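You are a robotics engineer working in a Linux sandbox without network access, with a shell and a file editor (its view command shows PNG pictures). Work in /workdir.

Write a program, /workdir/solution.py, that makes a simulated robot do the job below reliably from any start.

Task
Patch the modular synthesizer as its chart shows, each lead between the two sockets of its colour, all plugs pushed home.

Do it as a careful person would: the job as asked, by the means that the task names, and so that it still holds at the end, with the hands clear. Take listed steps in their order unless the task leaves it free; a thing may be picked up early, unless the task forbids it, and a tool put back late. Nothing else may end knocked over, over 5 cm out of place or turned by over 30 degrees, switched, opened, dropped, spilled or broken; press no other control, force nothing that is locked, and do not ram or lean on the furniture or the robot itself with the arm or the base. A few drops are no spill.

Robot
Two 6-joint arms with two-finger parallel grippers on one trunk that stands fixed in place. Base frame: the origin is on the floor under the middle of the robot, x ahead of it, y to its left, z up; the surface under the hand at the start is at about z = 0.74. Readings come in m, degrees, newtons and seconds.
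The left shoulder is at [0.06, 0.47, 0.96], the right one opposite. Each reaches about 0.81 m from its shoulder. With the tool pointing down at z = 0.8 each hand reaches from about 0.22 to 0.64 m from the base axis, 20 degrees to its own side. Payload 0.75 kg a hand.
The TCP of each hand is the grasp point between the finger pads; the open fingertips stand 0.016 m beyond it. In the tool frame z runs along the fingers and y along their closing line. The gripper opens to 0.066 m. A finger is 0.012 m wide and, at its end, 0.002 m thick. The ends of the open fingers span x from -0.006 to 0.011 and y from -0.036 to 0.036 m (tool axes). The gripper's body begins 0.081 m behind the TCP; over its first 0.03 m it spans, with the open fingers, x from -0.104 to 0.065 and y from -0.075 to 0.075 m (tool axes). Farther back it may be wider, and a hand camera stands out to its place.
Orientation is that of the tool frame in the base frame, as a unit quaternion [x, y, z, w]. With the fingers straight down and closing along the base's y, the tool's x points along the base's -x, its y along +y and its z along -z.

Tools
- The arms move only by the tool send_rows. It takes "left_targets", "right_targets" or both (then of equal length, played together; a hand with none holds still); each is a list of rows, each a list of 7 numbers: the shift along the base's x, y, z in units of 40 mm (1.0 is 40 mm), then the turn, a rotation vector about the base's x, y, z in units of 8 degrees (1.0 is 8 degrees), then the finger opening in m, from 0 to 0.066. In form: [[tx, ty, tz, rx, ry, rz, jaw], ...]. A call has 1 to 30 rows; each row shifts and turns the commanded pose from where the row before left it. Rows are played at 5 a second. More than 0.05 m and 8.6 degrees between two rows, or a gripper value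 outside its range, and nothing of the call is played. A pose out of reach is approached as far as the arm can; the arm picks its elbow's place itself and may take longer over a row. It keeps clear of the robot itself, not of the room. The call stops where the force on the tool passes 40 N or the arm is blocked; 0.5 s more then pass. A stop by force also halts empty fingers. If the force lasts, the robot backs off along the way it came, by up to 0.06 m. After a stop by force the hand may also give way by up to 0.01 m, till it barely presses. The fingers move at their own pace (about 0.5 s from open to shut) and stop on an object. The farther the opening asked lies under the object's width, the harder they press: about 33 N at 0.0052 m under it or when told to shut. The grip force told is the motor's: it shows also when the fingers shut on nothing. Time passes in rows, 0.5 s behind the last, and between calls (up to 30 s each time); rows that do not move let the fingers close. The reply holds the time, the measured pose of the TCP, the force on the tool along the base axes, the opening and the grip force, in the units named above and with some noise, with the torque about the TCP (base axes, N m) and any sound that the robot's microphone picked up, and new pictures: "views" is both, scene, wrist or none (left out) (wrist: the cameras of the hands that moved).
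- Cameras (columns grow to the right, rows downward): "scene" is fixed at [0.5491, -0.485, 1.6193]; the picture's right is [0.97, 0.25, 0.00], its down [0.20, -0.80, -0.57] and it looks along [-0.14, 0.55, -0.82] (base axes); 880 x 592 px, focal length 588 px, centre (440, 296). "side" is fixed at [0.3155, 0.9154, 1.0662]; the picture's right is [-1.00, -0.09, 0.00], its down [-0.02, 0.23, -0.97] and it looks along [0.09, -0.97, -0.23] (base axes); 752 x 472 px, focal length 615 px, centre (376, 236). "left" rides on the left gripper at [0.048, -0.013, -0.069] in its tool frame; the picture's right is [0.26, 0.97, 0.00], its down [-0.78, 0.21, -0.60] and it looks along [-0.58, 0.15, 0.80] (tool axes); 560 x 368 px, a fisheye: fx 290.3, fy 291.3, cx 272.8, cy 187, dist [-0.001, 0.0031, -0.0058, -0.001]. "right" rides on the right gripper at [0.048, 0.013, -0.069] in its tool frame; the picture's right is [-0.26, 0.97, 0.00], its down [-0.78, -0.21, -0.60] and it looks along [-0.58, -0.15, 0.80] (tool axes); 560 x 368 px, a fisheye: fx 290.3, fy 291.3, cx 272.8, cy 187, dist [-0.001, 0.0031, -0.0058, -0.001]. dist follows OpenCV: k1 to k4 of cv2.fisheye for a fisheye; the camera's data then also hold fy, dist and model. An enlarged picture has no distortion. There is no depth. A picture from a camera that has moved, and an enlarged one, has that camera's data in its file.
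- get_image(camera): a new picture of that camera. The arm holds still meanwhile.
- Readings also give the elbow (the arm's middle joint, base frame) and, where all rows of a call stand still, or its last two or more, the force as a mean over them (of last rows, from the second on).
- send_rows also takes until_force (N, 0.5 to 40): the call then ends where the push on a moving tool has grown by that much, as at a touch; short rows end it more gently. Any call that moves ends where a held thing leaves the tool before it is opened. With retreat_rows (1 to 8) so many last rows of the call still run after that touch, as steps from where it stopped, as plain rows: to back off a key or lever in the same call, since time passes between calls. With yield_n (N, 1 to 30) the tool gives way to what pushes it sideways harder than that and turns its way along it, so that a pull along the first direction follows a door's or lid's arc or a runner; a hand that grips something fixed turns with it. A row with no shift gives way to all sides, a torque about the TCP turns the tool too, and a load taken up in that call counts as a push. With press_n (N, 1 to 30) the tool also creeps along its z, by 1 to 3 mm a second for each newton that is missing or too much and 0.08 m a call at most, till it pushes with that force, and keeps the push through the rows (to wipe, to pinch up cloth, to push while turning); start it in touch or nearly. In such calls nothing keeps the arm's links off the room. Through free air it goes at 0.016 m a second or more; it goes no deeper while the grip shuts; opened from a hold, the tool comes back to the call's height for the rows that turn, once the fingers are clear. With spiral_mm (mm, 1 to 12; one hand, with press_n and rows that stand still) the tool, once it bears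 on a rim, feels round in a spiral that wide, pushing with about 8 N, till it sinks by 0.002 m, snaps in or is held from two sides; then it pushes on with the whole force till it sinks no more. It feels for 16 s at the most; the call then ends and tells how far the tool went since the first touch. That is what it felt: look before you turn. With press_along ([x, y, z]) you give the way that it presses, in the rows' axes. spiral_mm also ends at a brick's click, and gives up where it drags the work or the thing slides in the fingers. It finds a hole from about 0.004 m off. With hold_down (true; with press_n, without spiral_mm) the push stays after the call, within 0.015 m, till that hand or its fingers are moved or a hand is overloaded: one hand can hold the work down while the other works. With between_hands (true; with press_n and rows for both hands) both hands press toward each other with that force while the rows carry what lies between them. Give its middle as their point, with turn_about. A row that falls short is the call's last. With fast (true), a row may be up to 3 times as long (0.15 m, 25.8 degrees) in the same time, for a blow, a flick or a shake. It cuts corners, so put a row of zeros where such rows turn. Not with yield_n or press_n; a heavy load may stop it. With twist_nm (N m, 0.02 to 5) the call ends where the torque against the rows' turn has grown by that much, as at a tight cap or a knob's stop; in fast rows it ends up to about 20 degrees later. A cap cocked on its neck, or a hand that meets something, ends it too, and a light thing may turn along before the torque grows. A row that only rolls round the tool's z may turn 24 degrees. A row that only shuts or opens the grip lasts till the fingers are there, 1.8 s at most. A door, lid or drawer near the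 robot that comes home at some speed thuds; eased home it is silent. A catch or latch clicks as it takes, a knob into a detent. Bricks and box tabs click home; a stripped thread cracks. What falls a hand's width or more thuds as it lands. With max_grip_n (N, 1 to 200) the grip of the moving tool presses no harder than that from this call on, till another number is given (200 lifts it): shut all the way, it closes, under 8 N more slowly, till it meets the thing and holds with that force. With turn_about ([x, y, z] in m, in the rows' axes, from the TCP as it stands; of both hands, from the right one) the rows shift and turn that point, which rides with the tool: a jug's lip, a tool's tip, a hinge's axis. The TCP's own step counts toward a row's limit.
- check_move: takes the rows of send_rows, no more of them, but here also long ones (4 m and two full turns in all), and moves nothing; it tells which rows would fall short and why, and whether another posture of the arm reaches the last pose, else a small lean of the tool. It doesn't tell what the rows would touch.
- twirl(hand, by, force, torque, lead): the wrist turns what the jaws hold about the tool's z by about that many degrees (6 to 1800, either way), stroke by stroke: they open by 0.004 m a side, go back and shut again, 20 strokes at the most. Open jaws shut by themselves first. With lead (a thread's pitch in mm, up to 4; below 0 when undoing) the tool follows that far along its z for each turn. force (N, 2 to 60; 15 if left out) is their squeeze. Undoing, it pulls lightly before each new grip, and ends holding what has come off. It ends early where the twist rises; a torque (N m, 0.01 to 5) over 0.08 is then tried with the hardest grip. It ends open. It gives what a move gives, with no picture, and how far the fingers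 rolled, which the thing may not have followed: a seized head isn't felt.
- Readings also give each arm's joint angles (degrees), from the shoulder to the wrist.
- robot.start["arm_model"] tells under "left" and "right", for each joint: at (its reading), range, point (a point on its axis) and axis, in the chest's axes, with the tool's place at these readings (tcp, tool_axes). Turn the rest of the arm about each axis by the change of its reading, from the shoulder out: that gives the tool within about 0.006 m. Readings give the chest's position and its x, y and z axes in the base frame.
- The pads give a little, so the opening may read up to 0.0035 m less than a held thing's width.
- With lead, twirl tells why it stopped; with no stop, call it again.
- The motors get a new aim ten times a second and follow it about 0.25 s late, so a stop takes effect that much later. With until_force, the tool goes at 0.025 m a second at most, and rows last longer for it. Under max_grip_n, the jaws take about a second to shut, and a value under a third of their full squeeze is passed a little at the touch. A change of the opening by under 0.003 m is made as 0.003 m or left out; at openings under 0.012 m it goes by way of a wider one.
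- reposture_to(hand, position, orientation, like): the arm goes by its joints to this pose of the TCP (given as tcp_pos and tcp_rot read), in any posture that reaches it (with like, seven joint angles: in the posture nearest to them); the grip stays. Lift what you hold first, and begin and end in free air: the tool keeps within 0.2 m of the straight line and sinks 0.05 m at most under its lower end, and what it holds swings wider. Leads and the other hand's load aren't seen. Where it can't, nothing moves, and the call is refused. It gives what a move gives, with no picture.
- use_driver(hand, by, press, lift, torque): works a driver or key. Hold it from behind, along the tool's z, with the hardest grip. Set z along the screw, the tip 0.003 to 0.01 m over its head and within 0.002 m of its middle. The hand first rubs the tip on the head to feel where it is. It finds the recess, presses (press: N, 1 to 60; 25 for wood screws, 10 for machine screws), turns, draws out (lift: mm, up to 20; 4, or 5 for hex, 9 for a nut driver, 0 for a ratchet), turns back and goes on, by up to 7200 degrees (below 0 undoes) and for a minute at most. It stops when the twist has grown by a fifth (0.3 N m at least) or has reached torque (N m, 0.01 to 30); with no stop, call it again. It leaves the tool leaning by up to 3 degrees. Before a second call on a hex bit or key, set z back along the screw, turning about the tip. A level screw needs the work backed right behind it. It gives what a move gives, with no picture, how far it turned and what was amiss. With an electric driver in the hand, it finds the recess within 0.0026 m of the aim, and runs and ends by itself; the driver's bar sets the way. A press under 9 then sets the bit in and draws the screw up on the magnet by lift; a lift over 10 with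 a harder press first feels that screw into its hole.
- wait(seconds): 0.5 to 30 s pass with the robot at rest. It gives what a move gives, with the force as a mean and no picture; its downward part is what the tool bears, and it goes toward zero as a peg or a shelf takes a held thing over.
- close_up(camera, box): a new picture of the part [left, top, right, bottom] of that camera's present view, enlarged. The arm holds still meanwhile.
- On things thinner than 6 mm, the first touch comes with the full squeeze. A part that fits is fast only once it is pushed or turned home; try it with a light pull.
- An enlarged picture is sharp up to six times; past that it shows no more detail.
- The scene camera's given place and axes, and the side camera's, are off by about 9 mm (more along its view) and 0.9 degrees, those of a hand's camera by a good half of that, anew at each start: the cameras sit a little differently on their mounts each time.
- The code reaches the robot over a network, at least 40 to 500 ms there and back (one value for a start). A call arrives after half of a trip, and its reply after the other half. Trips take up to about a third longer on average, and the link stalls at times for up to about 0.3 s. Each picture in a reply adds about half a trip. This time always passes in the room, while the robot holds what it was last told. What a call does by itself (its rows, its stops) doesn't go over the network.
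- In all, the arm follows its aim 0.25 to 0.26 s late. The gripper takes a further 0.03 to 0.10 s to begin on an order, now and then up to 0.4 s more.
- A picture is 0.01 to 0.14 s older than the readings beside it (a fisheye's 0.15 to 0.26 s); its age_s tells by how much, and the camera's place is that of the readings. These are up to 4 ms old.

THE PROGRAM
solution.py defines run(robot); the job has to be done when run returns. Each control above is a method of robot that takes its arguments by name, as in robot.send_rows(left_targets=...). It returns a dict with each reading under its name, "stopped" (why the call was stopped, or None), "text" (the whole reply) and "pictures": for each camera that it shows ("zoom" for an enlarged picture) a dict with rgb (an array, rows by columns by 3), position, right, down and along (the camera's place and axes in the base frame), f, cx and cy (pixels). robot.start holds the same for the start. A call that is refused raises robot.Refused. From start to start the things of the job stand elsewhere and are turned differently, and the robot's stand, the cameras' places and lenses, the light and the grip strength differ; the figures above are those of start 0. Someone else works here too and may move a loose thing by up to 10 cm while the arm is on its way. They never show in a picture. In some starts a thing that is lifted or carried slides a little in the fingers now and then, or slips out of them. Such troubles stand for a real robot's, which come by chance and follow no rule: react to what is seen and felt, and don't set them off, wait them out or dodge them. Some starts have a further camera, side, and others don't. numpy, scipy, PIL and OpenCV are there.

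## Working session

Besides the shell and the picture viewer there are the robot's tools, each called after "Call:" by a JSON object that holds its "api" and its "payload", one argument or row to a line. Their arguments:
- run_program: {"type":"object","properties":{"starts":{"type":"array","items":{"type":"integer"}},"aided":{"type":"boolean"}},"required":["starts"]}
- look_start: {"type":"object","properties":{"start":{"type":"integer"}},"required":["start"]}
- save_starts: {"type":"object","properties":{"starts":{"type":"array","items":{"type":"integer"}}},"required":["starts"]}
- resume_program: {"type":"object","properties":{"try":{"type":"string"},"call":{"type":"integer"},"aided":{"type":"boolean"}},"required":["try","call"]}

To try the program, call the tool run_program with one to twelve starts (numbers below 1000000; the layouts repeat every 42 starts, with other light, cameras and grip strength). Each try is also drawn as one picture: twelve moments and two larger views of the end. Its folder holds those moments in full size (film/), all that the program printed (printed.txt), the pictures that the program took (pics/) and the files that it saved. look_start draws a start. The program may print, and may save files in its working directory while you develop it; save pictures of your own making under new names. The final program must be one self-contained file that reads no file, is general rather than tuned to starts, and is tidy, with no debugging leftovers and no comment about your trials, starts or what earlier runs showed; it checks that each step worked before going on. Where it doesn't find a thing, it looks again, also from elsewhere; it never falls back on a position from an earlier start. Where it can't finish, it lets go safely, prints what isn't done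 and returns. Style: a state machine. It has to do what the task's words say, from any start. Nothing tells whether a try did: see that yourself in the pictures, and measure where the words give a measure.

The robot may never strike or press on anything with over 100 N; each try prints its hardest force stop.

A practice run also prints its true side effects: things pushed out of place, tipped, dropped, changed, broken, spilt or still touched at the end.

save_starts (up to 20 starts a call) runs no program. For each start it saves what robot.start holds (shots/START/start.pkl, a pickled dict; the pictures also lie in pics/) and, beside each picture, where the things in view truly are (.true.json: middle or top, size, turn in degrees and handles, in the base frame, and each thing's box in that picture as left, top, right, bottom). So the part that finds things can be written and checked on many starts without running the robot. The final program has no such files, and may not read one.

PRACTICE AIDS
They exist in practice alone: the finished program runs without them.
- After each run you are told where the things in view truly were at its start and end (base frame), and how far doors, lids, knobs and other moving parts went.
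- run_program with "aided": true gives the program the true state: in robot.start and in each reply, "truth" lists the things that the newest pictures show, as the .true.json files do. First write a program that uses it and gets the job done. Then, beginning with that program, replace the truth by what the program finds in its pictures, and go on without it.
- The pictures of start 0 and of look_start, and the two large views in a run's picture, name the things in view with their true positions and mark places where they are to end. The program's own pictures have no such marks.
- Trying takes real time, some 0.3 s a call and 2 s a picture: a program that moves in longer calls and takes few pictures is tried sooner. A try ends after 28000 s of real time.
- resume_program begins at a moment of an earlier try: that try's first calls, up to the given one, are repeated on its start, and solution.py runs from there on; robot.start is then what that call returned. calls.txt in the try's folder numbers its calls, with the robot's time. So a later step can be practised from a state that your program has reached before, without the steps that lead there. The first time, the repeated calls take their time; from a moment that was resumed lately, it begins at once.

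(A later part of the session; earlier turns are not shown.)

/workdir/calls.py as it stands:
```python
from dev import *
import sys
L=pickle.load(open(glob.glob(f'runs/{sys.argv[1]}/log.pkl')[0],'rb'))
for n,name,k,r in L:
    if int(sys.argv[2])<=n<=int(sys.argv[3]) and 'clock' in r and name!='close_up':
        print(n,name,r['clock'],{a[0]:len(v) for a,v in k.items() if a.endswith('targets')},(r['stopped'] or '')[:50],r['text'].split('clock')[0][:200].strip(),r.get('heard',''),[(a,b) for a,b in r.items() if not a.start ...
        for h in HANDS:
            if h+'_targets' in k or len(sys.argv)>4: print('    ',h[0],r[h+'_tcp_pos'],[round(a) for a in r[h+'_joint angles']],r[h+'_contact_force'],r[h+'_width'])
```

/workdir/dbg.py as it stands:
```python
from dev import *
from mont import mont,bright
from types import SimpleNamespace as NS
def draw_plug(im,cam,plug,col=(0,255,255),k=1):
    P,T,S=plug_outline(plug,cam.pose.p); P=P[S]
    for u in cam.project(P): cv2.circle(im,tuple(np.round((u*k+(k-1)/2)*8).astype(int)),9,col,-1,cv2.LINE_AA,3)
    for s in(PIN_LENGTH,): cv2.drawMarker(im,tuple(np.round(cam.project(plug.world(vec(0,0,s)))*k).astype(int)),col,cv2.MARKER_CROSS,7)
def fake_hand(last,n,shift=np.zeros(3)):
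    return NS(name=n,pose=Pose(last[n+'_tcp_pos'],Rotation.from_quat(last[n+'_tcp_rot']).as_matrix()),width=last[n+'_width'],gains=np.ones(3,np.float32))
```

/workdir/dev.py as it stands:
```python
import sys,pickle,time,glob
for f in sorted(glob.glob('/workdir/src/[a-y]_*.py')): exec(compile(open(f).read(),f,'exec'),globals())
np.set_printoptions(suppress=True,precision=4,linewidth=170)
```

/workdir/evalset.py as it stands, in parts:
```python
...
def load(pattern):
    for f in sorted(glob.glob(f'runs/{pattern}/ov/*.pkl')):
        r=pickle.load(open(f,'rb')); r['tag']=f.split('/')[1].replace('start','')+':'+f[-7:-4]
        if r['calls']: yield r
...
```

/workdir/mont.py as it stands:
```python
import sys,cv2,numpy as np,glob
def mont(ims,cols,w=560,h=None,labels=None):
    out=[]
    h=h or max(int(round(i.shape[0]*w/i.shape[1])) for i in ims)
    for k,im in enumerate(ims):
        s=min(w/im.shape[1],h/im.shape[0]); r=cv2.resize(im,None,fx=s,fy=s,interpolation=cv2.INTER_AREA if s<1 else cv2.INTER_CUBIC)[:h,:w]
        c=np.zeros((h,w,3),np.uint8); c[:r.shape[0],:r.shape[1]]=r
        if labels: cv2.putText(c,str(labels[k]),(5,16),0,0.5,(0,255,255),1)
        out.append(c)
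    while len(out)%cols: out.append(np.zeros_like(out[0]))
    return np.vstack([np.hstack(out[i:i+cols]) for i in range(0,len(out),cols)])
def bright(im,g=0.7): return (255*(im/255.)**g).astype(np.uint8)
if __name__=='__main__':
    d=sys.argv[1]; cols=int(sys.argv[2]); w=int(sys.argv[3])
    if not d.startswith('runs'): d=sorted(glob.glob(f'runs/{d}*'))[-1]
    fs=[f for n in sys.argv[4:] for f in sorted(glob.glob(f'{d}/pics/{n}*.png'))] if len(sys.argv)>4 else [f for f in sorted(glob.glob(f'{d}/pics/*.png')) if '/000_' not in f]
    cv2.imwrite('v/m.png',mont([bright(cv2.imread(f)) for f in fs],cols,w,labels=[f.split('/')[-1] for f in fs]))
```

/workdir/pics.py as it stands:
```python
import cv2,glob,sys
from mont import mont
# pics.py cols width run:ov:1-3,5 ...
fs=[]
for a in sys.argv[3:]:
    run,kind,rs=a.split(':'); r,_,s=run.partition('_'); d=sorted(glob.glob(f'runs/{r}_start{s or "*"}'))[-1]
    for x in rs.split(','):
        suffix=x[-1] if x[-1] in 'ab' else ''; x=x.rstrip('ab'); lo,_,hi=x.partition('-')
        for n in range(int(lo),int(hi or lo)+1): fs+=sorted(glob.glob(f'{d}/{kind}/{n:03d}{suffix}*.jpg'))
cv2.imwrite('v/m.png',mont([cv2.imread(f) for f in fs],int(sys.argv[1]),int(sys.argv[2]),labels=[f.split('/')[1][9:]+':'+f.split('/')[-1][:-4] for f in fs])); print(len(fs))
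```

```bash
cd /workdir && ls runs/038_start45/ov | sed -n 245,290p | tr '\n' ' '; python3 pics.py 4 400 038_45:ov:253-266; python3 calls.py 038_start45 745 762 both | cut -c1-250
```

```text
130.jpg 130.pkl 131.jpg 131.pkl 132.jpg 132.pkl 133.jpg 133.pkl 134.jpg 134.pkl 135.jpg 135.pkl 136.jpg 136.pkl 137.jpg 137.pkl 138.jpg 138.pkl 140.jpg 140.pkl 141.jpg 141.pkl 142.jpg 142.pkl 143.jpg 143.pkl 144.jpg 144.pkl 145.jpg 145.pkl 146.jpg 146.pkl 147.jpg 147.pkl 148.jpg 148.pkl 149.jpg 149.pkl 150.jpg 150.pkl 151.jpg 151.pkl 152.jpg 152.pkl 153.jpg 153.pkl 12
745 send_rows 1286.7 {'r': 4}    [('stops so far', '1, the hardest at 53 N')]
     l [0.2727, 0.1575, 1.1871] [51, -4, 0, 72, 9, 94, 63] [4.2, -6.3, 3.0] 0.0125
     r [0.2545, 0.1138, 1.1935] [61, 23, 0, 54, 44, 53, 39] [7.7, 17.5, 5.8] 0.0264
747 send_rows 1297.5 {'l': 27, 'r': 27}    [('stops so far', '1, the hardest at 53 N')]
     l [0.2833, 0.1616, 1.2466] [50, -8, 0, 68, 8, 89, 63] [0.2, -1.2, -5.4] 0.0125
     r [0.1953, 0.0933, 1.1846] [58, 24, 0, 70, 89, 68, 83] [1.8, 2.6, 4.7] 0.0264
748 send_rows 1303.5 {'l': 27, 'r': 27}    [('stops so far', '1, the hardest at 53 N')]
     l [0.2669, 0.1299, 1.2596] [51, -9, 0, 70, 15, 80, 64] [3.8, -5.6, 3.6] 0.0125
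     r [0.2612, 0.0777, 1.2006] [58, 30, 0, 83, 143, 80, 125] [1.9, 2.5, 3.5] 0.0264
750 send_rows 1305.4 {'r': 4}    [('stops so far', '1, the hardest at 53 N')]
     l [0.2668, 0.1301, 1.2597] [51, -9, 0, 70, 15, 80, 64] [3.5, -5.9, 2.1] 0.0125
     r [0.2446, 0.0923, 1.2296] [61, 30, 0, 79, 144, 76, 128] [0.1, -0.4, -6.3] 0.0264
752 send_rows 1307.0 {'r': 3}    [('stops so far', '1, the hardest at 53 N')]
     l [0.2668, 0.1302, 1.2598] [51, -9, 0, 70, 15, 80, 64] [2.9, -5.7, 2.8] 0.0125
     r [0.2384, 0.1046, 1.2417] [62, 31, 0, 74, 144, 73, 129] [-6.7, -13.1, -1.9] 0.0264
754 send_rows 1308.7 {'r': 2}    [('stops so far', '1, the hardest at 53 N')]
     l [0.2673, 0.1308, 1.2601] [51, -9, 0, 70, 15, 80, 63] [4.0, -4.5, 3.1] 0.0125
     r [0.2388, 0.1049, 1.2419] [62, 31, 0, 74, 144, 73, 129] [-3.6, -8.2, 0.3] 0.0048
755 send_rows 1309.6 {'l': 1}    [('stops so far', '1, the hardest at 53 N')]
     l [0.2674, 0.131, 1.2601] [51, -9, 0, 70, 15, 80, 63] [3.0, -4.5, 1.4] 0.0255
     r [0.2386, 0.1055, 1.2418] [62, 31, 0, 74, 144, 73, 129] [-2.9, -6.8, -0.2] 0.0048
756 send_rows 1311.2 {'l': 5}    [('stops so far', '1, the hardest at 53 N')]
     l [0.2583, 0.1648, 1.3084] [48, -9, 0, 59, 17, 91, 64] [-2.6, 2.2, -10.0] 0.0255
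     r [0.2386, 0.1056, 1.2418] [62, 31, 0, 74, 144, 73, 129] [-3.0, -6.9, 1.2] 0.0048
758 send_rows 1319.0 {'l': 24, 'r': 24} stopped in row 14 (right hand): the held thing lef  thud, thud [('stops so far', '1, the hardest at 53 N')]
     l [0.2834, 0.2041, 1.1151] [36, -22, 0, 109, 27, 64, 1] [-0.7, 0.7, 0.2] 0.0656
     r [0.2508, 0.1424, 1.2493] [65, 28, 0, 73, 148, 50, 136] [1.6, 2.6, 0.5] 0.0
761 send_rows 1320.2 {'r': 1}    [('stops so far', '1, the hardest at 53 N')]
     l [0.2835, 0.2041, 1.1152] [36, -22, 0, 109, 27, 64, 1] [0.4, 0.5, 0.3] 0.0656
     r [0.2506, 0.1425, 1.2491] [65, 28, 0, 73, 148, 50, 136] [0.8, 1.0, 0.4] 0.026
762 send_rows 1321.6 {'r': 4}    [('stops so far', '1, the hardest at 53 N')]
     l [0.2835, 0.2041, 1.1152] [36, -22, 0, 109, 27, 64, 1] [-1.3, 0.1, 0.2] 0.0656
     r [0.2538, 0.1168, 1.2293] [64, 24, 0, 82, 149, 56, 134] [7.8, 16.5, -0.3] 0.026
```

View /workdir/v/m.png

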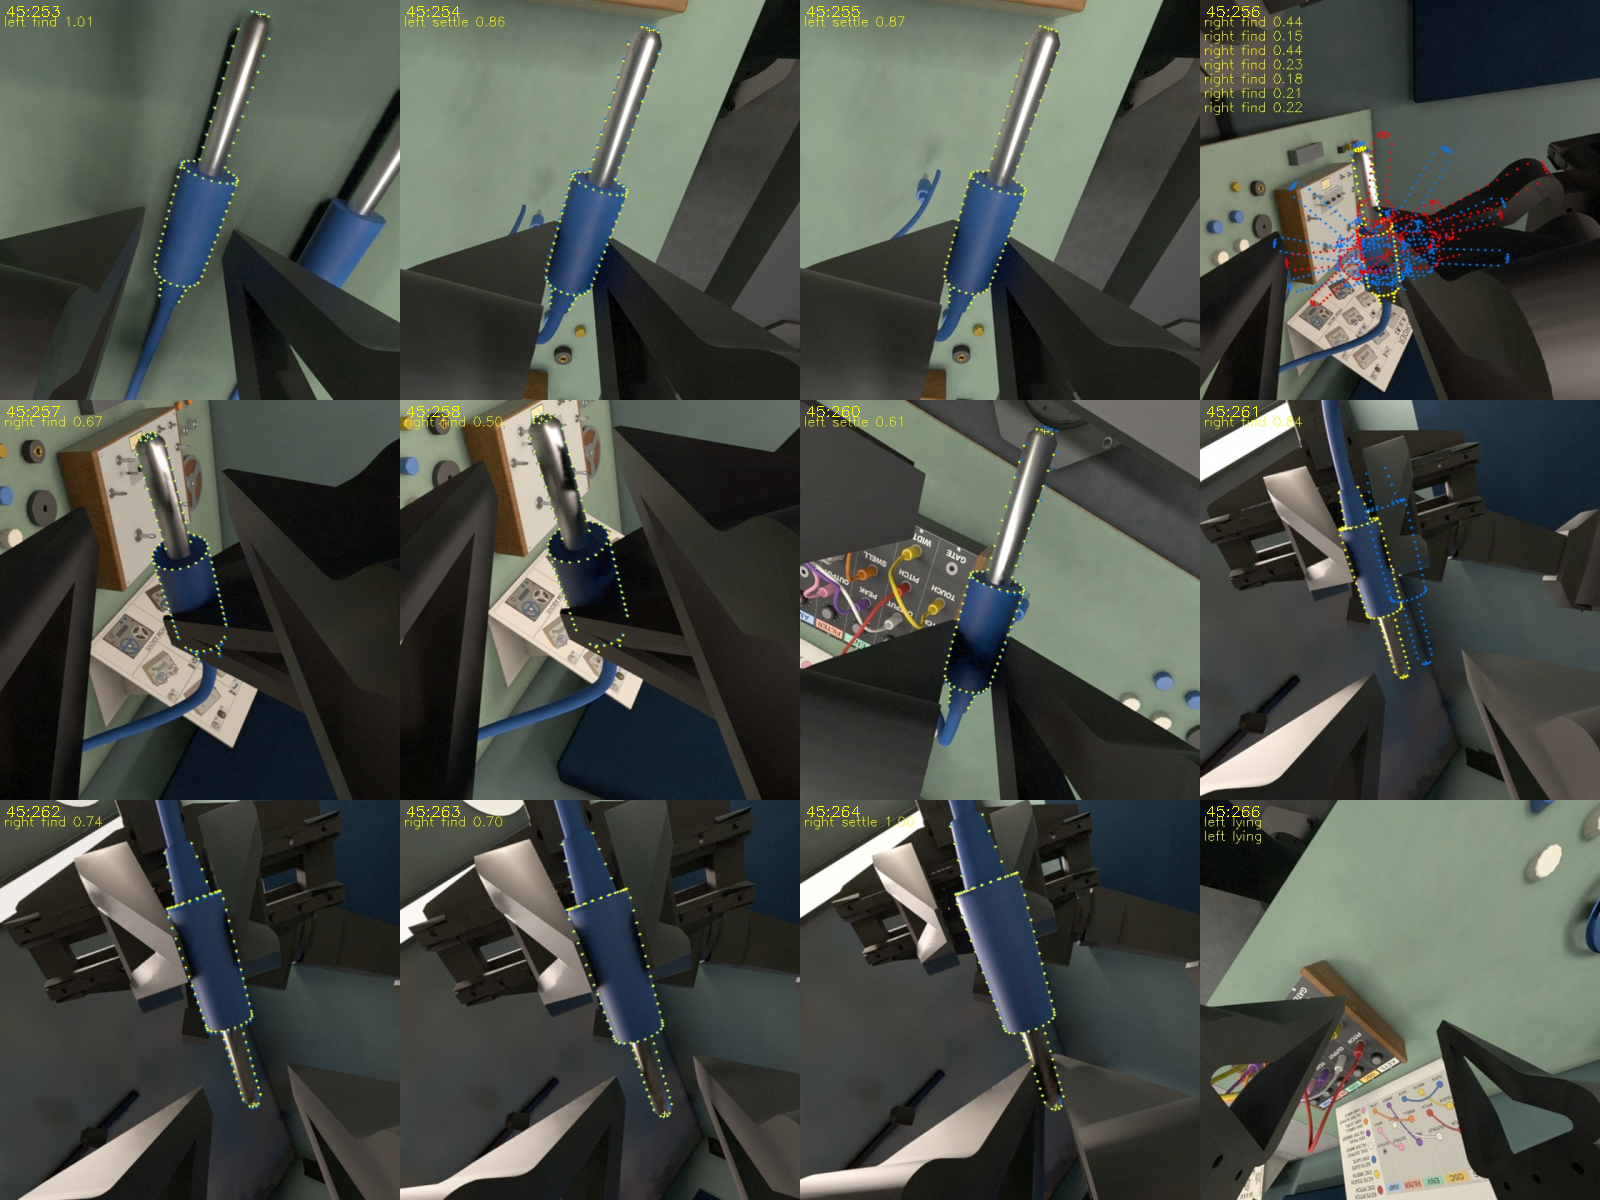

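```bash
cd /workdir && cat src/i_plans.py
```

```text
HOVER = 0.085
SAFE_X = 0.31  # a lead hangs no nearer than this, so that it would fall on the table
GRIP_SPOT = {"pin": 0.018, "barrel": -0.02}  # along the plug
PICK_OPENING = {"pin": 0.018, "barrel": 0.025}
LEANS = vec(24, 27, 30, 34, 38, 42)
CATCH_LEAN, CANT = 30, 18  # a hanging plug is caught at this lean or more, and from this far aside


def grip_on(part, lean):
    """A plug held by its pin or its barrel, in the tool frame; `lean` is the angle of its axis from the tool's z toward x."""
    depth = 0.007 + (part == "barrel") * 0.003 * np.cos(np.radians(lean))
    return Pose(vec(FINGER_X, 0, FINGER_TIP) - np.multiply.outer(depth, UP), rot_y(np.radians(lean))).ahead(-GRIP_SPOT[part])


def off_the_ground(goal, plug, part):
    """A tool's goal at a lying plug, drawn back so that the fingertips stay above what the plug lies on."""
    corners = [(FINGER_X + x, y * (PICK_OPENING[part] / 2 + 0.001), FINGER_TIP) for x in (-0.006, 0.006) for y in (-1, 1)]
    ground = min(plug.ahead(-BARREL_LENGTH / 2).p[2] - BARREL_RADIUS, plug.ahead(PIN_LENGTH).p[2] - TIP_RADIUS)
    return goal.ahead(-over(ground + 0.0005 - goal.spread(np.array(corners))[..., 2].min(-1)) / np.maximum(-goal.z[..., 2], 0.3))


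def swivelled(held, degrees):
    """A held plug after it has turned between the fingers."""
    return nudged(Pose(np.zeros(3), np.eye(3)), vec(0, 0, 0, 0, math.radians(degrees), 0), vec(FINGER_X, 0, FINGER_TIP - 0.008)) @ held


def following(goal, expected, seen):
    """A tool's goal at an expected plug, moved along to where the plug is seen."""
    spin = turn_onto(expected.z, seen.z)
    return Pose(seen.p + spin @ (goal.p - expected.p), spin @ goal.R)


def catching(plug, lean, side):
    """A tool's pose at a hanging plug's barrel, canted to one side so that the cord passes by the gripper's body."""
    spot = GRIP_SPOT["barrel"]
    canted = Pose(plug.ahead(spot).p, plug.R @ rot_x(math.radians(CANT * side))).ahead(-spot)
    return canted @ grip_on("barrel", lean).inverse()


def before(goal, plug, back):
    """A catching tool's pose drawn back and up from the hanging plug, which takes it away from the cord."""
    return goal.shifted(back * (plug.R[..., 0] + 0.6 * UP))


def near_any(points, spots, reach):
    """How many of the spots lie near each point, counting less with distance."""
    return sum(ramp(length(points - spot), reach, 0) for spot in spots)


def lean_of(held):
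    return np.degrees(np.arctan2(held.z[..., 0], held.z[..., 2]))


def effort(hand, q):
    """Dislike of a posture for its distance from the present one and from a relaxed wrist."""
    return length(q - hand.q) + 0.7 * length(q[..., 3:] - (0, 1.1, 0))


def wrenching(plug, way):
    """Dislike of a cord that leads off this way from a held plug, for how it would turn the plug in the fingers."""
    return 2 * np.abs((way * plug.R[..., 0]).sum(-1)) + 3 * over((way * plug.z).sum(-1) + 0.3)


def tool_axes(heading, tilt, roll):
    return tool(heading, tilt) @ rot_z(np.radians(roll))


def bearing(hand, point):
    return heading_of(point - hand.arm.shoulder)


def within_reach(hand, pose):
    """The pose, drawn in toward the shoulder and tipped down as far as the arm needs."""
    inward = unit((hand.arm.shoulder - pose.p) * (1, 1, 0))
    shifts, tips = np.array(list(itertools.product(np.linspace(0, 0.25, 26), np.linspace(0, 0.6, 16)))).T
    poses = Pose(pose.p + np.outer(shifts, inward), turn(np.outer(tips, np.cross(inward, UP))) @ pose.R)
    q = hand.arm.posture(poses)
    return poses[(hand.arm.strain(q, 8) + 20 * shifts + 10 * tips + 10 * over(np.abs(q[:, 3] - hand.q[3]) - 1)).argmin()]


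def plan_view(hand, target, distance, turned=0, tilt=0, roll=0):
    """A reachable pose, tilted further if need be, from which the hand's camera sees the target beyond its fingertips."""
    for tilt in range(tilt, 60, 5):
        axes = tool_axes(bearing(hand, target) + turned, tilt, roll)
        pose = Pose(target - axes @ (distance * unit(vec(-0.2, 0, 1)) + hand.mount.p), axes)
        if hand.arm.strain(hand.arm.posture(pose), 10) == 0:
            return pose
    return None


def plan_pick(room, sight, hand, plug, part):
    """The tool's pose for taking a lying plug by its pin or barrel, with the plan's faults and dislike."""
    heading, tilt, spot = heading_of(plug.z), degrees_between(-UP, plug.z), GRIP_SPOT[part]
    sweep = plane_points(Pose((FINGER_X, 0, FINGER_TIP - 0.004), np.eye(3)), 0.006, 0.016, 0.003).reshape(-1, 3)

    def goals(rows):
        way, lean, cant, skew = np.where(rows[..., 0] < 0, -1, 1), rows[..., 1], rows[..., 2], rows[..., 3]
        frame = Pose(plug.ahead(spot).p, tool_axes(heading + skew, tilt, cant + 90 * (1 + way))).ahead(-spot)
        return frame @ grip_on(part, way * (90 - lean)).inverse()

    def cost(rows):
        deep = goals(rows)
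        goal, faults = off_the_ground(deep, plug, part), 0
        for back in (0.055, 0):
            q = hand.arm.posture(goal.ahead(-back))
            spheres = body(hand, q, PICK_OPENING[part])
            faults = faults + 2 * hand.arm.strain(q, 12) + room.faults(without_fingers(spheres), 0.012)
        shallowness = 1000 * length(goal.p - deep.p)
        faults = faults + lack(room.gap(spheres), -0.003) + 4 * over(shallowness - 4)
        awkwardness = (((rows[:, 1:] - (5, 0, 0)) / (20, 15, 8)) ** 2).sum(1)
        awkwardness += (part == "pin") * (rows[:, 0] >= 0) * 0.5 * over(rows[:, 1] - 20)  # the barrel would be hard to get at
        return faults, 0.3 * effort(hand, q) + 0.5 * shallowness + awkwardness + 30 * sight.clutter(goal.spread(sweep)).mean(-1)

    best, faults, dislike = minimise(cost, (-1, -35, -35, -22), (1, 45, 35, 22), count=300)
    return goals(best), faults, dislike


def plan_pass(planner, giver, taker, lean, tried):
    """Poses of both tools at which the taker can grip the free part of the giver's plug, and the plan's faults.

    The taker grips a barrel at the given lean, with the cord leaving on the side away from its camera.
    Its wrist keeps away from the places that were tried in vain.
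    """
    room, anchor = planner.room, planner.anchor

    def goals(rows):
        frames = [Pose(rows[..., :3], tool_axes(rows[..., 3], rows[..., 4], rows[..., k])) for k in (5, 6)]
        grip = grip_on("barrel", lean) if giver.hold == "pin" else grip_on("pin", np.sign(rows[..., 7]) * 70 + 40 * rows[..., 7])
        return frames[0] @ giver.held.inverse(), frames[1] @ grip.inverse(), frames[1]

    def cost(rows):
        give, take, plug = goals(rows)
        q = {giver: giver.arm.posture(give), taker: taker.arm.posture(take)}
        giving, taking = body(giver, q[giver]), body(taker, q[taker], 0.028)
        faults = sum(hand.arm.strain(q[hand]) + hand.arm.strain(hand.arm.posture(pose.ahead(-0.055)), 8)
                     for hand, pose in ((giver, give), (taker, take)))
        faults += room.faults(giving, 0.02) + room.faults(taking, 0.02)
        faults += lack(gap_between(without_fingers(giving), taking), 0.02) + lack(gap_between(giving, without_fingers(taking)), 0.02)
        view = beads((take @ taker.mount).p, plug.ahead(-BARREL_LENGTH / 2).p, 6, 0.004)
        faults += lack(gap_between(view, giving if giver.hold == "pin" else without_fingers(giving)), 0.006)
        dislike = effort(giver, q[giver]) + 0.5 * effort(taker, q[taker]) + 0.25 * lack(gap_between(giving, taking), 0.006)
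        dislike += 4 * near_any(take.ahead(-Arm.HAND).p, tried, 0.15)
        if anchor:
            slack, way = cord_slack(plug, anchor), unit(cord_end(anchor) - cord_end(plug))
            faults += lack(slack, 0.025)
            dislike += 0.03 * lack(-slack, -0.07) + wrenching(give @ giver.held, way)
            cord = beads(cord_end(plug), np.broadcast_to(cord_end(anchor), plug.p.shape), 8, 0.002)
        else:
            spot, way = hanging_spot(plug), -UP
            cord = beads(cord_end(plug), spot - PIN_LENGTH * UP, 8, 0.01)
            faults += 0.5 * room.faults(cord, 0.03) + lack(spot[:, 0], SAFE_X) + drooping(plug)
        dislike += 0.1 * sum(lack(gap_between(cord, without_fingers(spheres)), 0.005) for spheres in (giving, taking))
        if giver.hold == "pin":
            faults += 40 * over(0.3 + (way * plug.R[..., 0]).sum(-1)) + 0.3 * wrapping(plug, cord_end(anchor))
        else:
            dislike += 2 * np.abs((give.R[..., 1] * unit(view[0][:, 0] - view[0][:, -1])).sum(-1)) + ((np.abs(rows[:, 7]) - 0.6) / 0.5) ** 2
        return faults, dislike

    low, high = (anchor.p - (0.22, 0.22, -0.08), anchor.p + (0.1, 0.22, 0.28)) if anchor else ((0.22, -0.3, 1.05), (0.5, 0.3, 1.3))
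    best, faults, _ = minimise(cost, (*low, -200, 0, -200, -200, -1), (*high, 200, 140, 200, 200, 1), count=1000, rounds=8)
    return *goals(best)[:2], faults


def plan_catch(planner, holder, catcher, lean, onward, tried):
    """The holder's pose, the plug that hangs from it (turned as it is to be caught), and the plan's faults.

    The catcher's posture is to be near the one that it goes on to, its wrist away from the places tried in vain.
    """
    room = planner.room

    def goals(rows):
        plug = Pose(rows[..., :3], tool_axes(rows[..., 3], rows[..., 4], rows[..., 5]))
        return plug @ holder.held.inverse(), Pose(hanging_spot(plug), tool(rows[..., 6]))

    def cost(rows):
        hold, hanging = goals(rows)
        q = holder.arm.posture(hold)
        holding, cord = body(holder, q), beads(cord_end(hold @ holder.held), hanging.ahead(PIN_LENGTH).p, 10, 0.005)
        faults = holder.arm.strain(q, 12) + room.faults(holding, 0.03) + room.faults(cord, 0.035) + lack(room.arch_gap(cord), 0.06)
        faults += lack(hanging.p[:, 0], SAFE_X - 0.01) + lack(gap_between(cord, without_fingers(holding)), 0.01)
        for side, (back, beyond) in itertools.product((-1, 1), ((0.1, 0), (0, 0.02), (0, 0))):
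            catch = before(catching(hanging, lean, side * SIDE[catcher.name]), hanging, back)
            catch = catch.shifted(beyond * unit(hanging.p - catcher.arm.shoulder))
            q_catch = catcher.arm.posture(catch)
            spheres = body(catcher, q_catch, OPEN)
            faults += catcher.arm.strain(q_catch, 18) + room.faults(spheres, 0.03) + lack(gap_between(holding, spheres), 0.04)
        dislike = effort(holder, q) + length(q_catch - onward) + 3 * (hanging.p[:, 2] - PANEL_Z)
        return faults, dislike + 4 * near_any(catch.ahead(-Arm.HAND).p, tried, 0.15)

    ahead = bearing(catcher, room.panel.p)
    best, faults, _ = minimise(cost, (0.22, -0.35, 1.05, -200, 80, -200, ahead - 120), (0.58, 0.35, 1.35, 200, 140, 200, ahead + 120),
                               count=1000, rounds=8)
    return *goals(best), faults


def over_socket(panel, socket, heading, height):
    """A plug upright over a socket, the front of its barrel at that height."""
    return Pose(panel.world(SOCKETS[socket]) + height * UP, tool(heading, 0))


class Seating:
    """How well a hand can put a plug into a socket, for arrays of grips and of the tool's headings."""

    def __init__(self, room, hand, socket, held=None, heading=None, aside=0):
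        self.panel, self.spot, self.crowdings = room.panel, room.panel.world(SOCKETS[socket]), {}
        self.too_steep = 0 if held else 50 * (LEANS[:, None] < CATCH_LEAN)
        held = held or grip_on("barrel", LEANS[:, None])
        self.heading = bearing(hand, self.spot) + np.arange(-120, 121, 8) if heading is None else heading
        home = over_socket(room.panel, socket, self.heading, 0) @ held.inverse()
        self.postures = [hand.arm.posture(pose) for pose in (home.shifted(HOVER * UP + aside), home)]
        self.spheres = body(hand, self.postures[1], 0.014)
        self.faults = sum(hand.arm.strain(q, 12) for q in self.postures) + lack(room.gap(without_fingers(self.spheres)), 0.008)
        self.awkwardness = ((lean_of(held) - 24) / 7) ** 2 + 0.5 * length(self.postures[1][..., 3:] - (0, 1.1, 0))

    def crowding(self, pair):
        """How much a cord over that pair of sockets is in the way; it may catch on the camera above all."""
        if pair not in self.crowdings:
            lens = self.spheres[0][..., CAMERA_SPHERE, :]
            gaps, view = (fence_gaps(self.panel, spheres, [pair], ARCH_HALF, ARCH_HEIGHT)
                          for spheres in (self.spheres, beads(lens, self.spot, 5, 0.0)))
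            self.crowdings[pair] = (0.5 * lack(gaps[..., CAMERA_SPHERE], 0.012) + 0.07 * lack(gaps[..., CAMERA_SPHERE], 0.04)
                                    + 0.2 * lack(gaps[..., :FINGER_SPHERES].min(-1), 0.005)
                                    + 0.1 * lack(gaps.min(-1), 0.012) + 0.15 * lack(view.min(-1), 0.005))
        return self.crowdings[pair]

    def dislike(self, arches, far_end=None):
        """Dislike among these cords, with the lead's own cord going to a far end that should not lie behind the hand."""
        dislike = self.awkwardness + sum(self.crowding(pair) for pair in arches)
        if far_end is None:
            return dislike + self.too_steep
        way = far_end - self.spot
        return dislike + 10 * over(0.3 - np.cos(np.radians(self.heading) - np.arctan2(way[..., 1], way[..., 0])))

    def cost(self, arches, far_end=None):
        return 2 * self.faults + self.dislike(arches, far_end)


def plan_order(room, hands, pairs):
    """All ways to go on with these pairs of sockets, as (cost of all that is left, pair, hand, sockets in order)."""
    seatings = {(hand, socket): Seating(room, hand, socket) for hand in hands for pair in pairs for socket in pair}

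    @functools.lru_cache(None)
    def ways(left):
        arches, found = room.arches() + [pair for pair in pairs if pair not in left], []
        for pair, hand in itertools.product(left, hands):
            later = min((way[0] for way in ways(left - {pair})), default=0)
            for first, second in (pair, pair[::-1]):
                if second not in room.seated:
                    cost = seatings[hand, second].cost(arches, room.panel.world(SOCKETS[first])).min()
                    cost += 0 if first in room.seated else seatings[hand, first].cost(arches).min()
                    found.append((later + cost, pair, hand, (first, second)))
        return found

    return ways(frozenset(pairs))


def plan_press(room, hands, socket, far_end):
    """The hand, the lean and the heading for getting at a plug that stands in its socket."""
    plans = []
    for hand in hands:
        seating = Seating(room, hand, socket)
        costs = seating.cost([pair for pair in room.arches() if socket not in pair], far_end)
        lean, heading = np.unravel_index(costs.argmin(), costs.shape)
        plans.append((costs.min(), hand, LEANS[lean], seating.heading[heading]))
    return min(plans, key=lambda plan: plan[0])[1:]


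def plan_descent(room, socket, retries):
    """How far beside its socket a plug goes down, so that it takes no patched cord down with it."""
    asides = np.array([radius * compass(angle) for radius in (0, 0.012, 0.024) for angle in range(0, 360, 15)])
    tips = room.panel.world(SOCKETS[socket]) + asides + 0.02 * UP
    column = beads(tips, tips + HOVER * UP, 5, BARREL_RADIUS)
    dislike = 3 * lack(room.gap(column), 0.008) + lack(room.arch_gap(column), 0.025) + 150 * length(asides)
    return asides[(dislike + CHANCE.uniform(0, 10 * retries, len(asides))).argmin()]


def plan_insertion(planner, hand, helper, socket, aside, shunned):
    """The heading for the inserting tool and, where the helper holds the lead's other plug, its place meanwhile."""
    room, spot = planner.room, planner.room.panel.world(SOCKETS[socket])

    def waiting(rows):
        return Pose(spot + rows[..., 1:4], tool_axes(rows[..., 4], rows[..., 5], rows[..., 6]))

    def cost(rows):
        seating = Seating(room, hand, socket, hand.held, rows[:, 0], aside)
        faults, dislike = seating.faults, sum(4 * ramp(np.abs(rows[:, 0] - heading), 25, 0) for heading in shunned)
        if not helper.hold:
            return faults, dislike + seating.dislike(room.arches(), planner.anchor.p)
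        wait = waiting(rows)
        q_wait, plug = helper.arm.posture(wait), wait @ helper.held
        faults = faults + helper.arm.strain(q_wait) + 0.3 * lack(plug.p[:, 0], SAFE_X - 0.04)
        for q in seating.postures:
            faults = faults + planner.faults({hand: q, helper: q_wait}, [helper], margin=0.03, plugs_clear=[helper])
        dislike = dislike + 0.7 * effort(helper, q_wait) + 0.05 * lack(cord_end(plug)[:, 2], PANEL_Z + 0.12)
        dislike = dislike + wrenching(plug, unit(spot + 0.1 * UP - cord_end(plug)))
        return faults, dislike + seating.dislike(room.arches(), cord_end(plug))

    ahead, across = bearing(hand, spot), bearing(helper, spot)
    best, faults, _ = minimise(cost, (ahead - 120, -0.27, -0.27, 0.06, across - 90, -10, -120),
                               (ahead + 120, 0.2, 0.27, 0.28, across + 90, 110, 120), count=800, rounds=8)
    return best[0], waiting(best), faults
```

```bash
cd /workdir && cat src/h_room.py; grep -n "text" -A0 runs/038_start45/calls.txt | head -3; python3 - <<'E'
import pickle
class Refused(Exception): pass
log=pickle.load(open('runs/038_start45/log.pkl','rb'))
print(type(log), len(log))
for e in log:
    if isinstance(e,(tuple,list)) and e[0] in (758,):
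        print(e[0], e[1]); r=e[-1]
        print(r.get('text') if isinstance(r,dict) else r)
E
```

```text
CORD_LENGTH, CORD_BEND = 0.25, 0.027
ARCH_HALF, ARCH_HEIGHT = 0.02, 0.135
FINGER_SPHERES, CAMERA_SPHERE = 12, 22


def hand_spheres(name, opening):
    """The gripper as spheres (x, y, z, radius) in the tool frame, the fingers first."""
    spheres = []
    for back, side in itertools.product((0.004, 0.012, 0.022, 0.036, 0.054, 0.075), (1, -1)):
        radius = 0.0045 + 0.22 * back
        spheres.append((FINGER_X, side * (opening / 2 + 0.2 * back), FINGER_TIP - back, radius))
    spheres += [(0, y, -0.1, 0.026) for y in np.linspace(-0.054, 0.054, 5)]
    spheres += [(0, 0, z, 0.038) for z in (-0.135, -0.17, -0.2)]
    spheres += [(-0.087, 0, -0.117, 0.03), (-0.05, 0, -0.125, 0.022), (0.05, -0.013 * SIDE[name], -0.074, 0.019)]
    return np.array(spheres)


def body(hand, q, opening=None):
    """Gripper, forearm and held plug at these joint angles, as sphere centres in the base frame and radii."""
    elbow, wrist, pose = hand.arm.links(q)
    spheres = hand_spheres(hand.name, hand.width if opening is None else opening)
    centres = spheres[:, :3] @ np.swapaxes(pose.R, -1, -2) + pose.p[..., None, :]
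    forearm = elbow[..., None, :] + np.linspace(0, 0.8, 5)[:, None] * (wrist - elbow)[..., None, :]
    return np.concatenate([centres, forearm], -2), np.r_[spheres[:, 3], np.full(5, 0.042)]


def without_fingers(spheres):
    return spheres[0][..., FINGER_SPHERES:, :], spheres[1][FINGER_SPHERES:]


def beads(start, end, count, radius):
    """A row of spheres between two points."""
    return start[..., None, :] + np.linspace(0, 1, count)[:, None] * (end - start)[..., None, :], np.full(count, radius)


def hanging_spot(plug):
    """About where the front of the other plug's barrel hangs when only this one is held."""
    half_bend = np.arccos(np.clip(plug.z[..., 2:], -1, 1)) / 2
    drop = CORD_LENGTH + 0.012 + PLUG_BACK - 2 * CORD_BEND * (1 - np.cos(half_bend))
    return plug.ahead(-PLUG_BACK).p - 2 * CORD_BEND * np.sin(half_bend) * unit(plug.z * (1, 1, 0)) - drop * UP


def cord_end(plug):
    """The point behind a plug from which its cord can go any way."""
    return plug.ahead(-PLUG_BACK - CORD_BEND).p


def cord_slack(one, another):
    return CORD_LENGTH - 2 * CORD_BEND - length(cord_end(one) - cord_end(another))


def wrapping(plug, far_end):
    """Millimetres by which the cord's far end lies where the cord would double back round a plug held by its barrel."""
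    x, y, z = np.moveaxis(((far_end - plug.p)[..., None, :] @ plug.R)[..., 0, :], -1, 0)
    return 1000 * over(np.minimum(z + 0.04, x + 0.04 - 0.6 * np.abs(y)))


def drooping(plug):
    """Faults of a plug from which its lead hangs: if it points down, the cord falls past it and may wind round it."""
    return 30 * over(-0.2 - plug.z[..., 2])


def gap_between(a, b):
    """The least distance between two sets of spheres."""
    squares = (a[0] ** 2).sum(-1)[..., :, None] + (b[0] ** 2).sum(-1)[..., None, :] - 2 * a[0] @ np.swapaxes(b[0], -1, -2)
    return (np.sqrt(over(squares)) - a[1][:, None] - b[1]).min((-1, -2))


def lack(gap, wanted):
    """Millimetres by which a gap falls short."""
    return 1000 * over(wanted - gap)


def fence_gaps(panel, spheres, pairs, half_width, height):
    """Each sphere's distance to the nearest of upright walls that stand on the panel between pairs of sockets."""
    points = panel.local(spheres[0])
    starts, ends = (np.array([SOCKETS[pair[k]][:2] for pair in pairs]) for k in (0, 1))
    flat, chords = points[..., :2], ends - starts
    ahead, spans = flat @ chords.T - (starts * chords).sum(1), (chords ** 2).sum(1) + 1e-12
    along = np.clip(ahead / spans, 0, 1)
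    squares = ((starts ** 2).sum(1) - 2 * flat @ starts.T + along * (along * spans - 2 * ahead)).min(-1) + (flat ** 2).sum(-1)
    return box_gaps(np.stack([np.sqrt(over(squares)) - half_width, points[..., 2] - height], -1)) - spheres[1]


def box_gaps(beyond):
    """Signed distance to a box from how far a point lies beyond its faces along each axis."""
    return length(over(beyond)) - over(-beyond.max(-1))


class Room:
    """What the hands keep clear of: the furniture, the synthesizer, its chart, and the leads that are patched."""

    def __init__(self):
        self.panel = None
        self.chart = None
        self.seated = {}

    def blocks(self):
        """Boxes as (frame, low corner, high corner)."""
        base = Pose(np.zeros(3), np.eye(3))
        blocks = [(base, (-1, -2, 0), (2, 2, TABLE_Z)), (base, (-1, -2, 0), (0.18, 2, 0.835)),
                  (base, (-1, -0.15, 0), (0.09, 0.15, 2))]
        blocks += [(base, (-0.1, y - 0.06, 0), (0.13, y + 0.06, 1.0)) for y in (0.47, -0.47)]
        if self.panel:
            blocks += [(self.panel, (-0.085, -0.152, -0.1), (0.147, 0.152, 0.003)),
                       (self.panel, (0.08, -0.13, 0), (0.112, 0.13, 0.03))]
        return blocks + ([(self.chart, *CHART_BOX)] if self.chart else [])

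    def arches(self):
        """The pairs of sockets over which a cord stands."""
        return [(a, b) for a, b in itertools.combinations(sorted(self.seated), 2) if self.seated[a] == self.seated[b]]

    def gap(self, spheres):
        """The least distance from a set of spheres to the hard things in the room."""
        gaps = []
        for frame, low, high in self.blocks():
            inside = frame.local(spheres[0])
            gaps.append(box_gaps(np.maximum(low - inside, inside - high)) - spheres[1])
        if self.seated:
            gaps.append(fence_gaps(self.panel, spheres, list(zip(self.seated, self.seated)), BARREL_RADIUS, PLUG_BACK))
        return np.min(gaps, axis=(0, -1))

    def hides(self, point, eye):
        """Whether a hard thing lies between the eye and a point."""
        return self.gap(beads(eye, point + 0.01 * unit(eye - point), 60, 0.0)) < -0.004

    def arch_gap(self, spheres):
        """The least distance from a set of spheres to where the patched cords stand."""
        arches = self.arches()
        return fence_gaps(self.panel, spheres, arches, ARCH_HALF, ARCH_HEIGHT).min(-1) if arches else 1.0

    def faults(self, spheres, margin):
        """Millimetres of missing clearance. Cords give way, so those to cords count less; but they may lean far out."""
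        to_cords = self.arch_gap(spheres)
        return lack(self.gap(spheres), margin) + 0.2 * lack(to_cords, margin) + 0.1 * lack(to_cords, 2.5 * margin)


def minimise(cost, low, high, count=600, rounds=6, start=None):
    """Search a box of parameters; cost(rows) gives each row's faults and its dislike. Returns the best row and its faults."""
    low, high = np.array(low, float), np.array(high, float)
    rows = CHANCE.uniform(low, high, (2 * count, len(low)))
    if start is not None:
        rows[0] = start
    for step in range(rounds + 1):
        faults, dislike = cost(rows)
        order = np.argsort(faults + dislike)[:count // 20]
        if step == rounds:
            return rows[order[0]], float(faults[order[0]]), float(dislike[order[0]])
        parents = np.repeat(rows[order], 19, axis=0)
        rows = np.vstack([rows[order], parents + CHANCE.normal(size=parents.shape) * (high - low) * 0.1 * 0.6 ** step])
        rows = np.clip(rows, low, high)


class Planner:
    """Finds routes that keep the arms off the room and each other, and the lead slack and free."""

    def __init__(self, hands, room):
        self.hands, self.room = hands, room
        self.anchor = None

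    def faults(self, postures, moving, margin=0.025, plugs_clear=None):
        """Millimetres of missing clearance for arrays of postures of both hands."""
        bodies = {hand: body(hand, q) for hand, q in postures.items()}
        faults = 2 * lack(gap_between(*bodies.values()), margin + 0.005)
        for hand in moving:
            faults = faults + self.room.faults(bodies[hand], margin)
        plugs = {hand: hand.arm.forward(q) @ hand.held for hand, q in postures.items() if hand.hold}
        for hand, plug in plugs.items():
            shape = beads(plug.ahead(PIN_LENGTH).p, plug.ahead(-PLUG_BACK).p, 3, 0.007)
            other = next(bodies[other] for other in bodies if other is not hand)
            faults = faults + lack(gap_between(shape, other), 0.015)
            if hand in (plugs_clear or moving):
                faults = faults + self.room.faults(shape, 0.012)
        ends = list(plugs.values()) + ([self.anchor] if self.anchor else [])
        if len(ends) == 2:
            slack = cord_slack(*ends)
            faults = faults + lack(slack, 0.012) + (0.2 * lack(-slack, -0.06) if len(plugs) == 2 else 0)
            faults = faults + sum(0.3 * wrapping(plug, cord_end(end)) for (hand, plug), end in zip(plugs.items(), ends[::-1])
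                                  if hand.hold == "barrel")
            cord = beads(*np.broadcast_arrays(*map(cord_end, ends)), 8, 0.002)
        elif plugs:
            cord = beads(cord_end(ends[0]), hanging_spot(ends[0]) - PIN_LENGTH * UP, 10, 0.01)
            faults = faults + 0.5 * self.room.faults(cord, 0.01) + drooping(ends[0])
        else:
            return faults
        for hand, spheres in bodies.items():
            faults = faults + 0.5 * lack(gap_between(cord, without_fingers(spheres) if hand.hold else spheres), 0 if hand.hold else 0.02)
        return faults

    def routes(self, goals):
        """Joint routes for the hands that have goals: curves bent away from whatever is in the way."""
        t = np.linspace(0, 1, 21)[:, None]
        bends = np.c_[t * (1 - t) ** 2, t ** 2 * (1 - t)] * 6.75

        def curves(rows):
            pulls = rows.reshape(len(rows), len(goals), 2, 6)
            return {hand: hand.q + t * (goal - hand.q) + bends @ pulls[:, k] for k, (hand, goal) in enumerate(goals.items())}

        def cost(rows):
            moving = curves(rows)
            faults = self.faults({hand: moving.get(hand, hand.q) for hand in self.hands}, goals)
            faults = faults + sum(hand.arm.strain(q, margin=8) for hand, q in moving.items())
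            excused = np.maximum(faults[:, :1] * (1 - t.T) ** 3, faults[:, -1:] * t.T ** 3)
            return over(faults - excused).max(1) + over(faults - excused).mean(1), 4 * length(rows)

        best = np.zeros(12 * len(goals))
        faults = cost(best[None])[0][0]
        for span, count, enough in ((0.25, 120, 3), (0.5, 120, 4), (0.8, 240, 12)):
            if faults > enough:
                limit = np.tile(vec(1, 1, 1, 1.5, 1.5, 1.5) * span, 2 * len(goals))
                best, faults, _ = minimise(cost, -limit, limit, count=count, rounds=7, start=best)
        return {hand: curve[0] for hand, curve in curves(best[None]).items()}, faults
<class 'list'> 1091
758 send_rows
clock: 1319.0
left_tcp_pos: [0.2834, 0.2041, 1.1151]
left_tcp_rot: [0.243, 0.914, -0.29, 0.149]
left_contact_force: [-0.7, 0.7, 0.2]
left_ft_torque: [0.23, 0.1, -0.11]
left_width: 0.0656
left_gripper_force: 0.1
left_joint angles: [36.4, -21.5, 0.0, 109.3, 26.9, 64.4, 0.9]
left_elbow: [0.016, 0.503, 1.261]
right_tcp_pos: [0.2508, 0.1424, 1.2493]
right_tcp_rot: [-0.485, 0.02, 0.098, 0.869]
right_contact_force: [1.6, 2.6, 0.5]
right_ft_torque: [-0.15, -0.05, -0.02]
right_width: 0.0
right_gripper_force: 23.8
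right_joint angles: [65.4, 27.7, 0.0, 72.7, 148.1, 50.4, 136.5]
right_elbow: [0.1398, -0.295, 1.1981]
left joints allow a turn about the tool's z of: [170.0, -170.0]
right joints allow a turn about the tool's z of: [30.0, -310.0]
chest position: [-0.0001, 0.0001, 0.9599]
chest axes: [[1.0, 0.0, 0.0], [0.0, 1.0, 0.0], [0.0, 0.0, 1.0]]
heard: thud, thud
stops so far: 1, the hardest at 53 N
stopped in row 14 (right hand): the held thing left the tool; the commanded pose is now the measured one
```

```bash
cd /workdir && ls runs/038_start45/pk | tail -20; ls runs/038_start45/pics | tail -5; python3 - <<'E'
import cv2
from mont import mont
fs=['runs/038_start45/film/08_1194s.png','runs/038_start45/film/09_1478s.png']
cv2.imwrite('v/m.png',mont([cv2.imread(f) for f in fs],2,800,labels=fs))
E
grep -c . runs/038_start*/notes.txt; grep -h "slipped" runs/03[4-8]_start*/notes.txt | head; grep -l "slipped" runs/0[23]*_start*/notes.txt
```

```text
259a.jpg
259b.jpg
265a.jpg
265b.jpg
276a.jpg
276b.jpg
295a.jpg
295b.jpg
313a.jpg
313b.jpg
319a.jpg
319b.jpg
327a.jpg
327b.jpg
346a.jpg
346b.jpg
352a.jpg
352b.jpg
394a.jpg
394b.jpg
991_zoom.png
994_zoom.json
994_zoom.png
995_zoom.json
995_zoom.png
runs/038_start16/notes.txt:552
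runs/038_start22/notes.txt:594
runs/038_start23/notes.txt:520
runs/038_start26/notes.txt:547
runs/038_start27/notes.txt:651
runs/038_start29/notes.txt:563
runs/038_start43/notes.txt:549
runs/038_start45/notes.txt:660
runs/038_start46/notes.txt:514
runs/038_start47/notes.txt:627
runs/038_start48/notes.txt:525
runs/038_start63/notes.txt:529
!! 758 catch: the plug slipped out of the right hand
runs/022_start3/notes.txt
runs/026_start1/notes.txt
runs/026_start2/notes.txt
runs/026_start3/notes.txt
runs/026_start5/notes.txt
runs/032_start14/notes.txt
runs/033_start50/notes.txt
runs/038_start45/notes.txt
```

View /workdir/v/m.png

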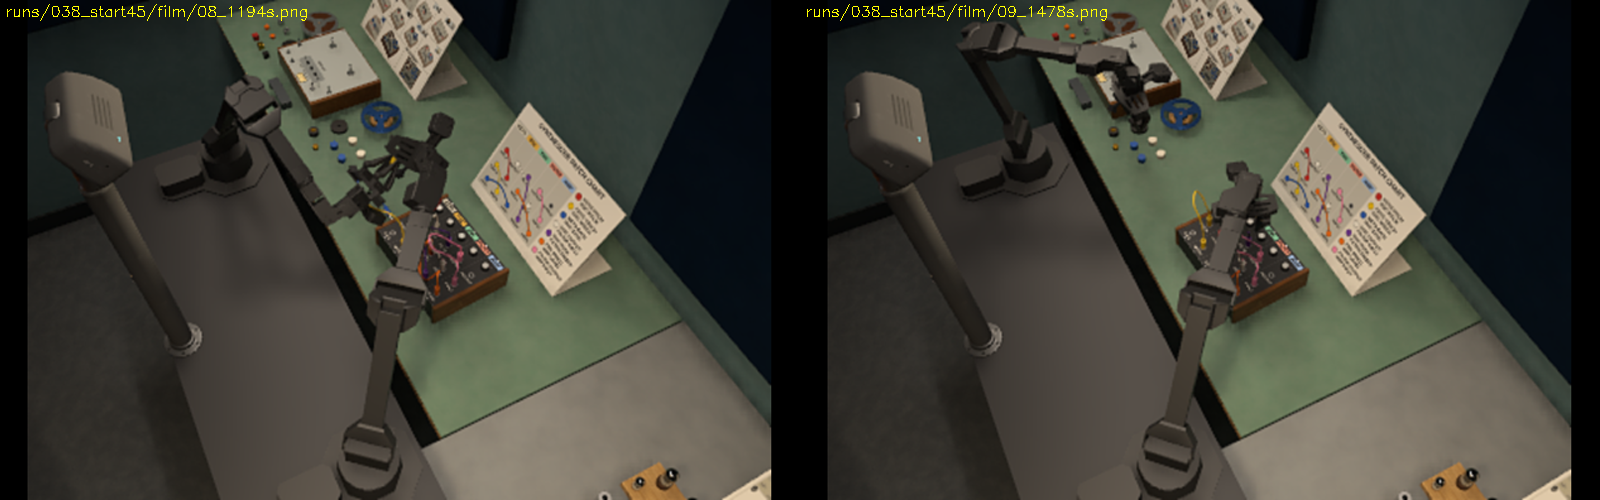

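```bash
cd /workdir && python3 pics.py 2 800 038_45:pk:259,265; cat devlog.py
```

```text
4
"dev only: logs every plug fit with an overlay"
import dev, os, copy
from dbg import *
LOG=[]; N=[0]; T0=time.time()
def snapshot(s):
    h=s.hand; return dict(cam=copy.copy(s.camera),hand=NS(name=h.name,pose=h.pose,width=h.width,gains=h.gains,hold=h.hold))
_init=Sight.__init__
def init(s,camera,hand,colour,other=None,floor=0.0):
    _init(s,camera,hand,colour,other,floor); N[0]+=1; s.n=N[0]; s.depth=0; s.im=bright(camera.rgb[:,:,::-1]).copy(); s.colour=colour
    os.makedirs('ov',exist_ok=True); s.rec=snapshot(s)|dict(colour=colour,calls=[],n=s.n,floor=floor,other=other and NS(pose=other.pose,width=other.width)); flush(s)
def flush(s):
    cv2.imwrite(f'ov/{s.n:03d}.jpg',s.im); pickle.dump(s.rec,open(f'ov/{s.n:03d}.pkl','wb'))
Sight.__init__=init
def wrap(name):
    f=getattr(Sight,name)
    def g(s,*a,**k):
        s.depth+=1
        try: r=f(s,*a,**k)
        finally: s.depth-=1
        if s.depth==0:
            s.rec['calls'].append((name,a,k,r))
            if a and isinstance(a[0],Pose): draw_plug(s.im,s.camera,a[0],(255,120,0))
            for p,m in (r if isinstance(r,list) else [r]): draw_plug(s.im,s.camera,p,(0,255,255) if m>0.3 else (0,0,255))
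            cv2.putText(s.im,f'{s.hand.name} {name} '+('' if isinstance(r,list) else f'{r[1]:.2f}'),(5,16+20*len(s.rec['calls'])),0,0.6,(0,255,255),1); flush(s)
        return r
    setattr(Sight,name,g)
for n in('find','settle','lying'): wrap(n)
def peek(s,tag,cams=('scene','side')):
    N[0]+=1; r=s.rig.robot; ims=[]
    for c,box in(('scene',[180,40,740,560]),('side',[130,0,620,440])):
        if c in r.start['pictures'] and c in cams: ims.append(bright(r.close_up(camera=c,box=box)['pictures']['zoom']['rgb'][:,:,::-1],0.6))
    for k,im in enumerate(ims):
        im=im.copy(); cv2.putText(im,tag,(5,36),0,0.6,(0,255,255),1); os.makedirs('pk',exist_ok=True); cv2.imwrite(f'pk/{N[0]:03d}{"ab"[k]}.jpg',im)
Job.peek=peek

import atexit,glob
class Tap:
    "counts and logs the calls"
    def __init__(s,robot,n=0): s._r=robot; s.n=n; s.start=robot.start; s.Refused=robot.Refused; s.log=[]; atexit.register(s.dump)
    def dump(s): pickle.dump(s.log,open('log.pkl','wb'))
    def __getattr__(s,name):
        f=getattr(s._r,name)
        def g(**k):
            r=f(**k); s.n+=1; s.log.append((s.n,name,k,{a:b for a,b in r.items() if a!='pictures'})); return r
        return g

def checkpoint(j,tag=''):
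    r=j.rig.robot; j.rig.robot=None; os.makedirs('cp',exist_ok=True)
    pickle.dump((j,N[0],'side' in r.start['pictures'],tag,CHANCE.bit_generator.state),open(f'cp/{r.n}.pkl','wb')); j.rig.robot=r
def restore(robot,run,n):
    j,N[0],side,tag,CHANCE.bit_generator.state=pickle.load(open(sorted(glob.glob(f'/workdir/runs/{run}*/cp/{n}.pkl'))[-1],'rb'))
    j.rig.robot=Tap(robot,n); j.rig.robot.start=dict(pictures={'scene':0}|({'side':0} if side else {})); CUR[:]=[j]
    j.proud=set(j.proud); j.heard=getattr(j,'heard',set(j.room.seated)); j.pressed=getattr(j,'pressed',[]); j.unchecked=getattr(j,'unchecked',False)
    return j,getattr(j,OPT.get('state') or tag)
CUR=[]; OPT=dict(peek=(),stop=None)
def fmt(v):
    if isinstance(v,np.ndarray): return '['+' '.join(f'{a:.0f}' if abs(a)>=100 else f'{a:.2f}' if np.abs(v).max()<=1.3 else f'{a:.1f}' for a in v.ravel())+']'
    return f'{v:.1f}' if isinstance(v,(float,np.floating)) else str(v)
def log(line):
    with open('notes.txt','a') as f: f.write(line+'\n')
def note(*a): log(f'   {N[0]:3d} '+' '.join(map(fmt,a)))
dev.note=note
dev.keep=lambda name,obj: pickle.dump(obj,open(name+'.pkl','wb'))
def step(j,state):
    name=state.__name__; r=j.rig.robot
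    if name not in('decide','choose_lead'):
        checkpoint(j,name); log(f'{r.n} {name} {j.lead.colour if j.lead else ""} t={max([l[3].get("clock",0) for l in r.log[-4:]],default=0):.0f} real={time.time()-T0:.0f}')
    if OPT['stop'] and OPT['stop'](j,name): return None
    try: nxt=state()
    except Setback as e:
        log(f'!! {r.n} {name}: {e}'); peek(j,f'{r.n} {name} !'); r.dump(); raise
    if name in OPT['peek']: peek(j,f'{r.n} {name}')
    return nxt
Job.step=step
dev.DEV_CHART=[('purple',((2,0),(3,2))),('red',((0,0),(1,1))),('yellow',((0,1),(1,2))),('blue',((0,2),(2,2))),('white',((1,0),(3,1))),('orange',((2,1),(4,2))),('pink',((3,0),(4,1)))]
dev.JOB_PATIENCE=14
def main(robot,resume=None,**opt):
    OPT.update(opt)
    if resume: j,state=restore(robot,*resume)
    else: j,state=Job(Tap(robot)),None
    try: j.run(state)
    finally:
        j.rig.robot.dump(); print('seated',len(j.room.seated),'setbacks',j.setbacks)
Lead.lifted=False; Lead.misses=0
```

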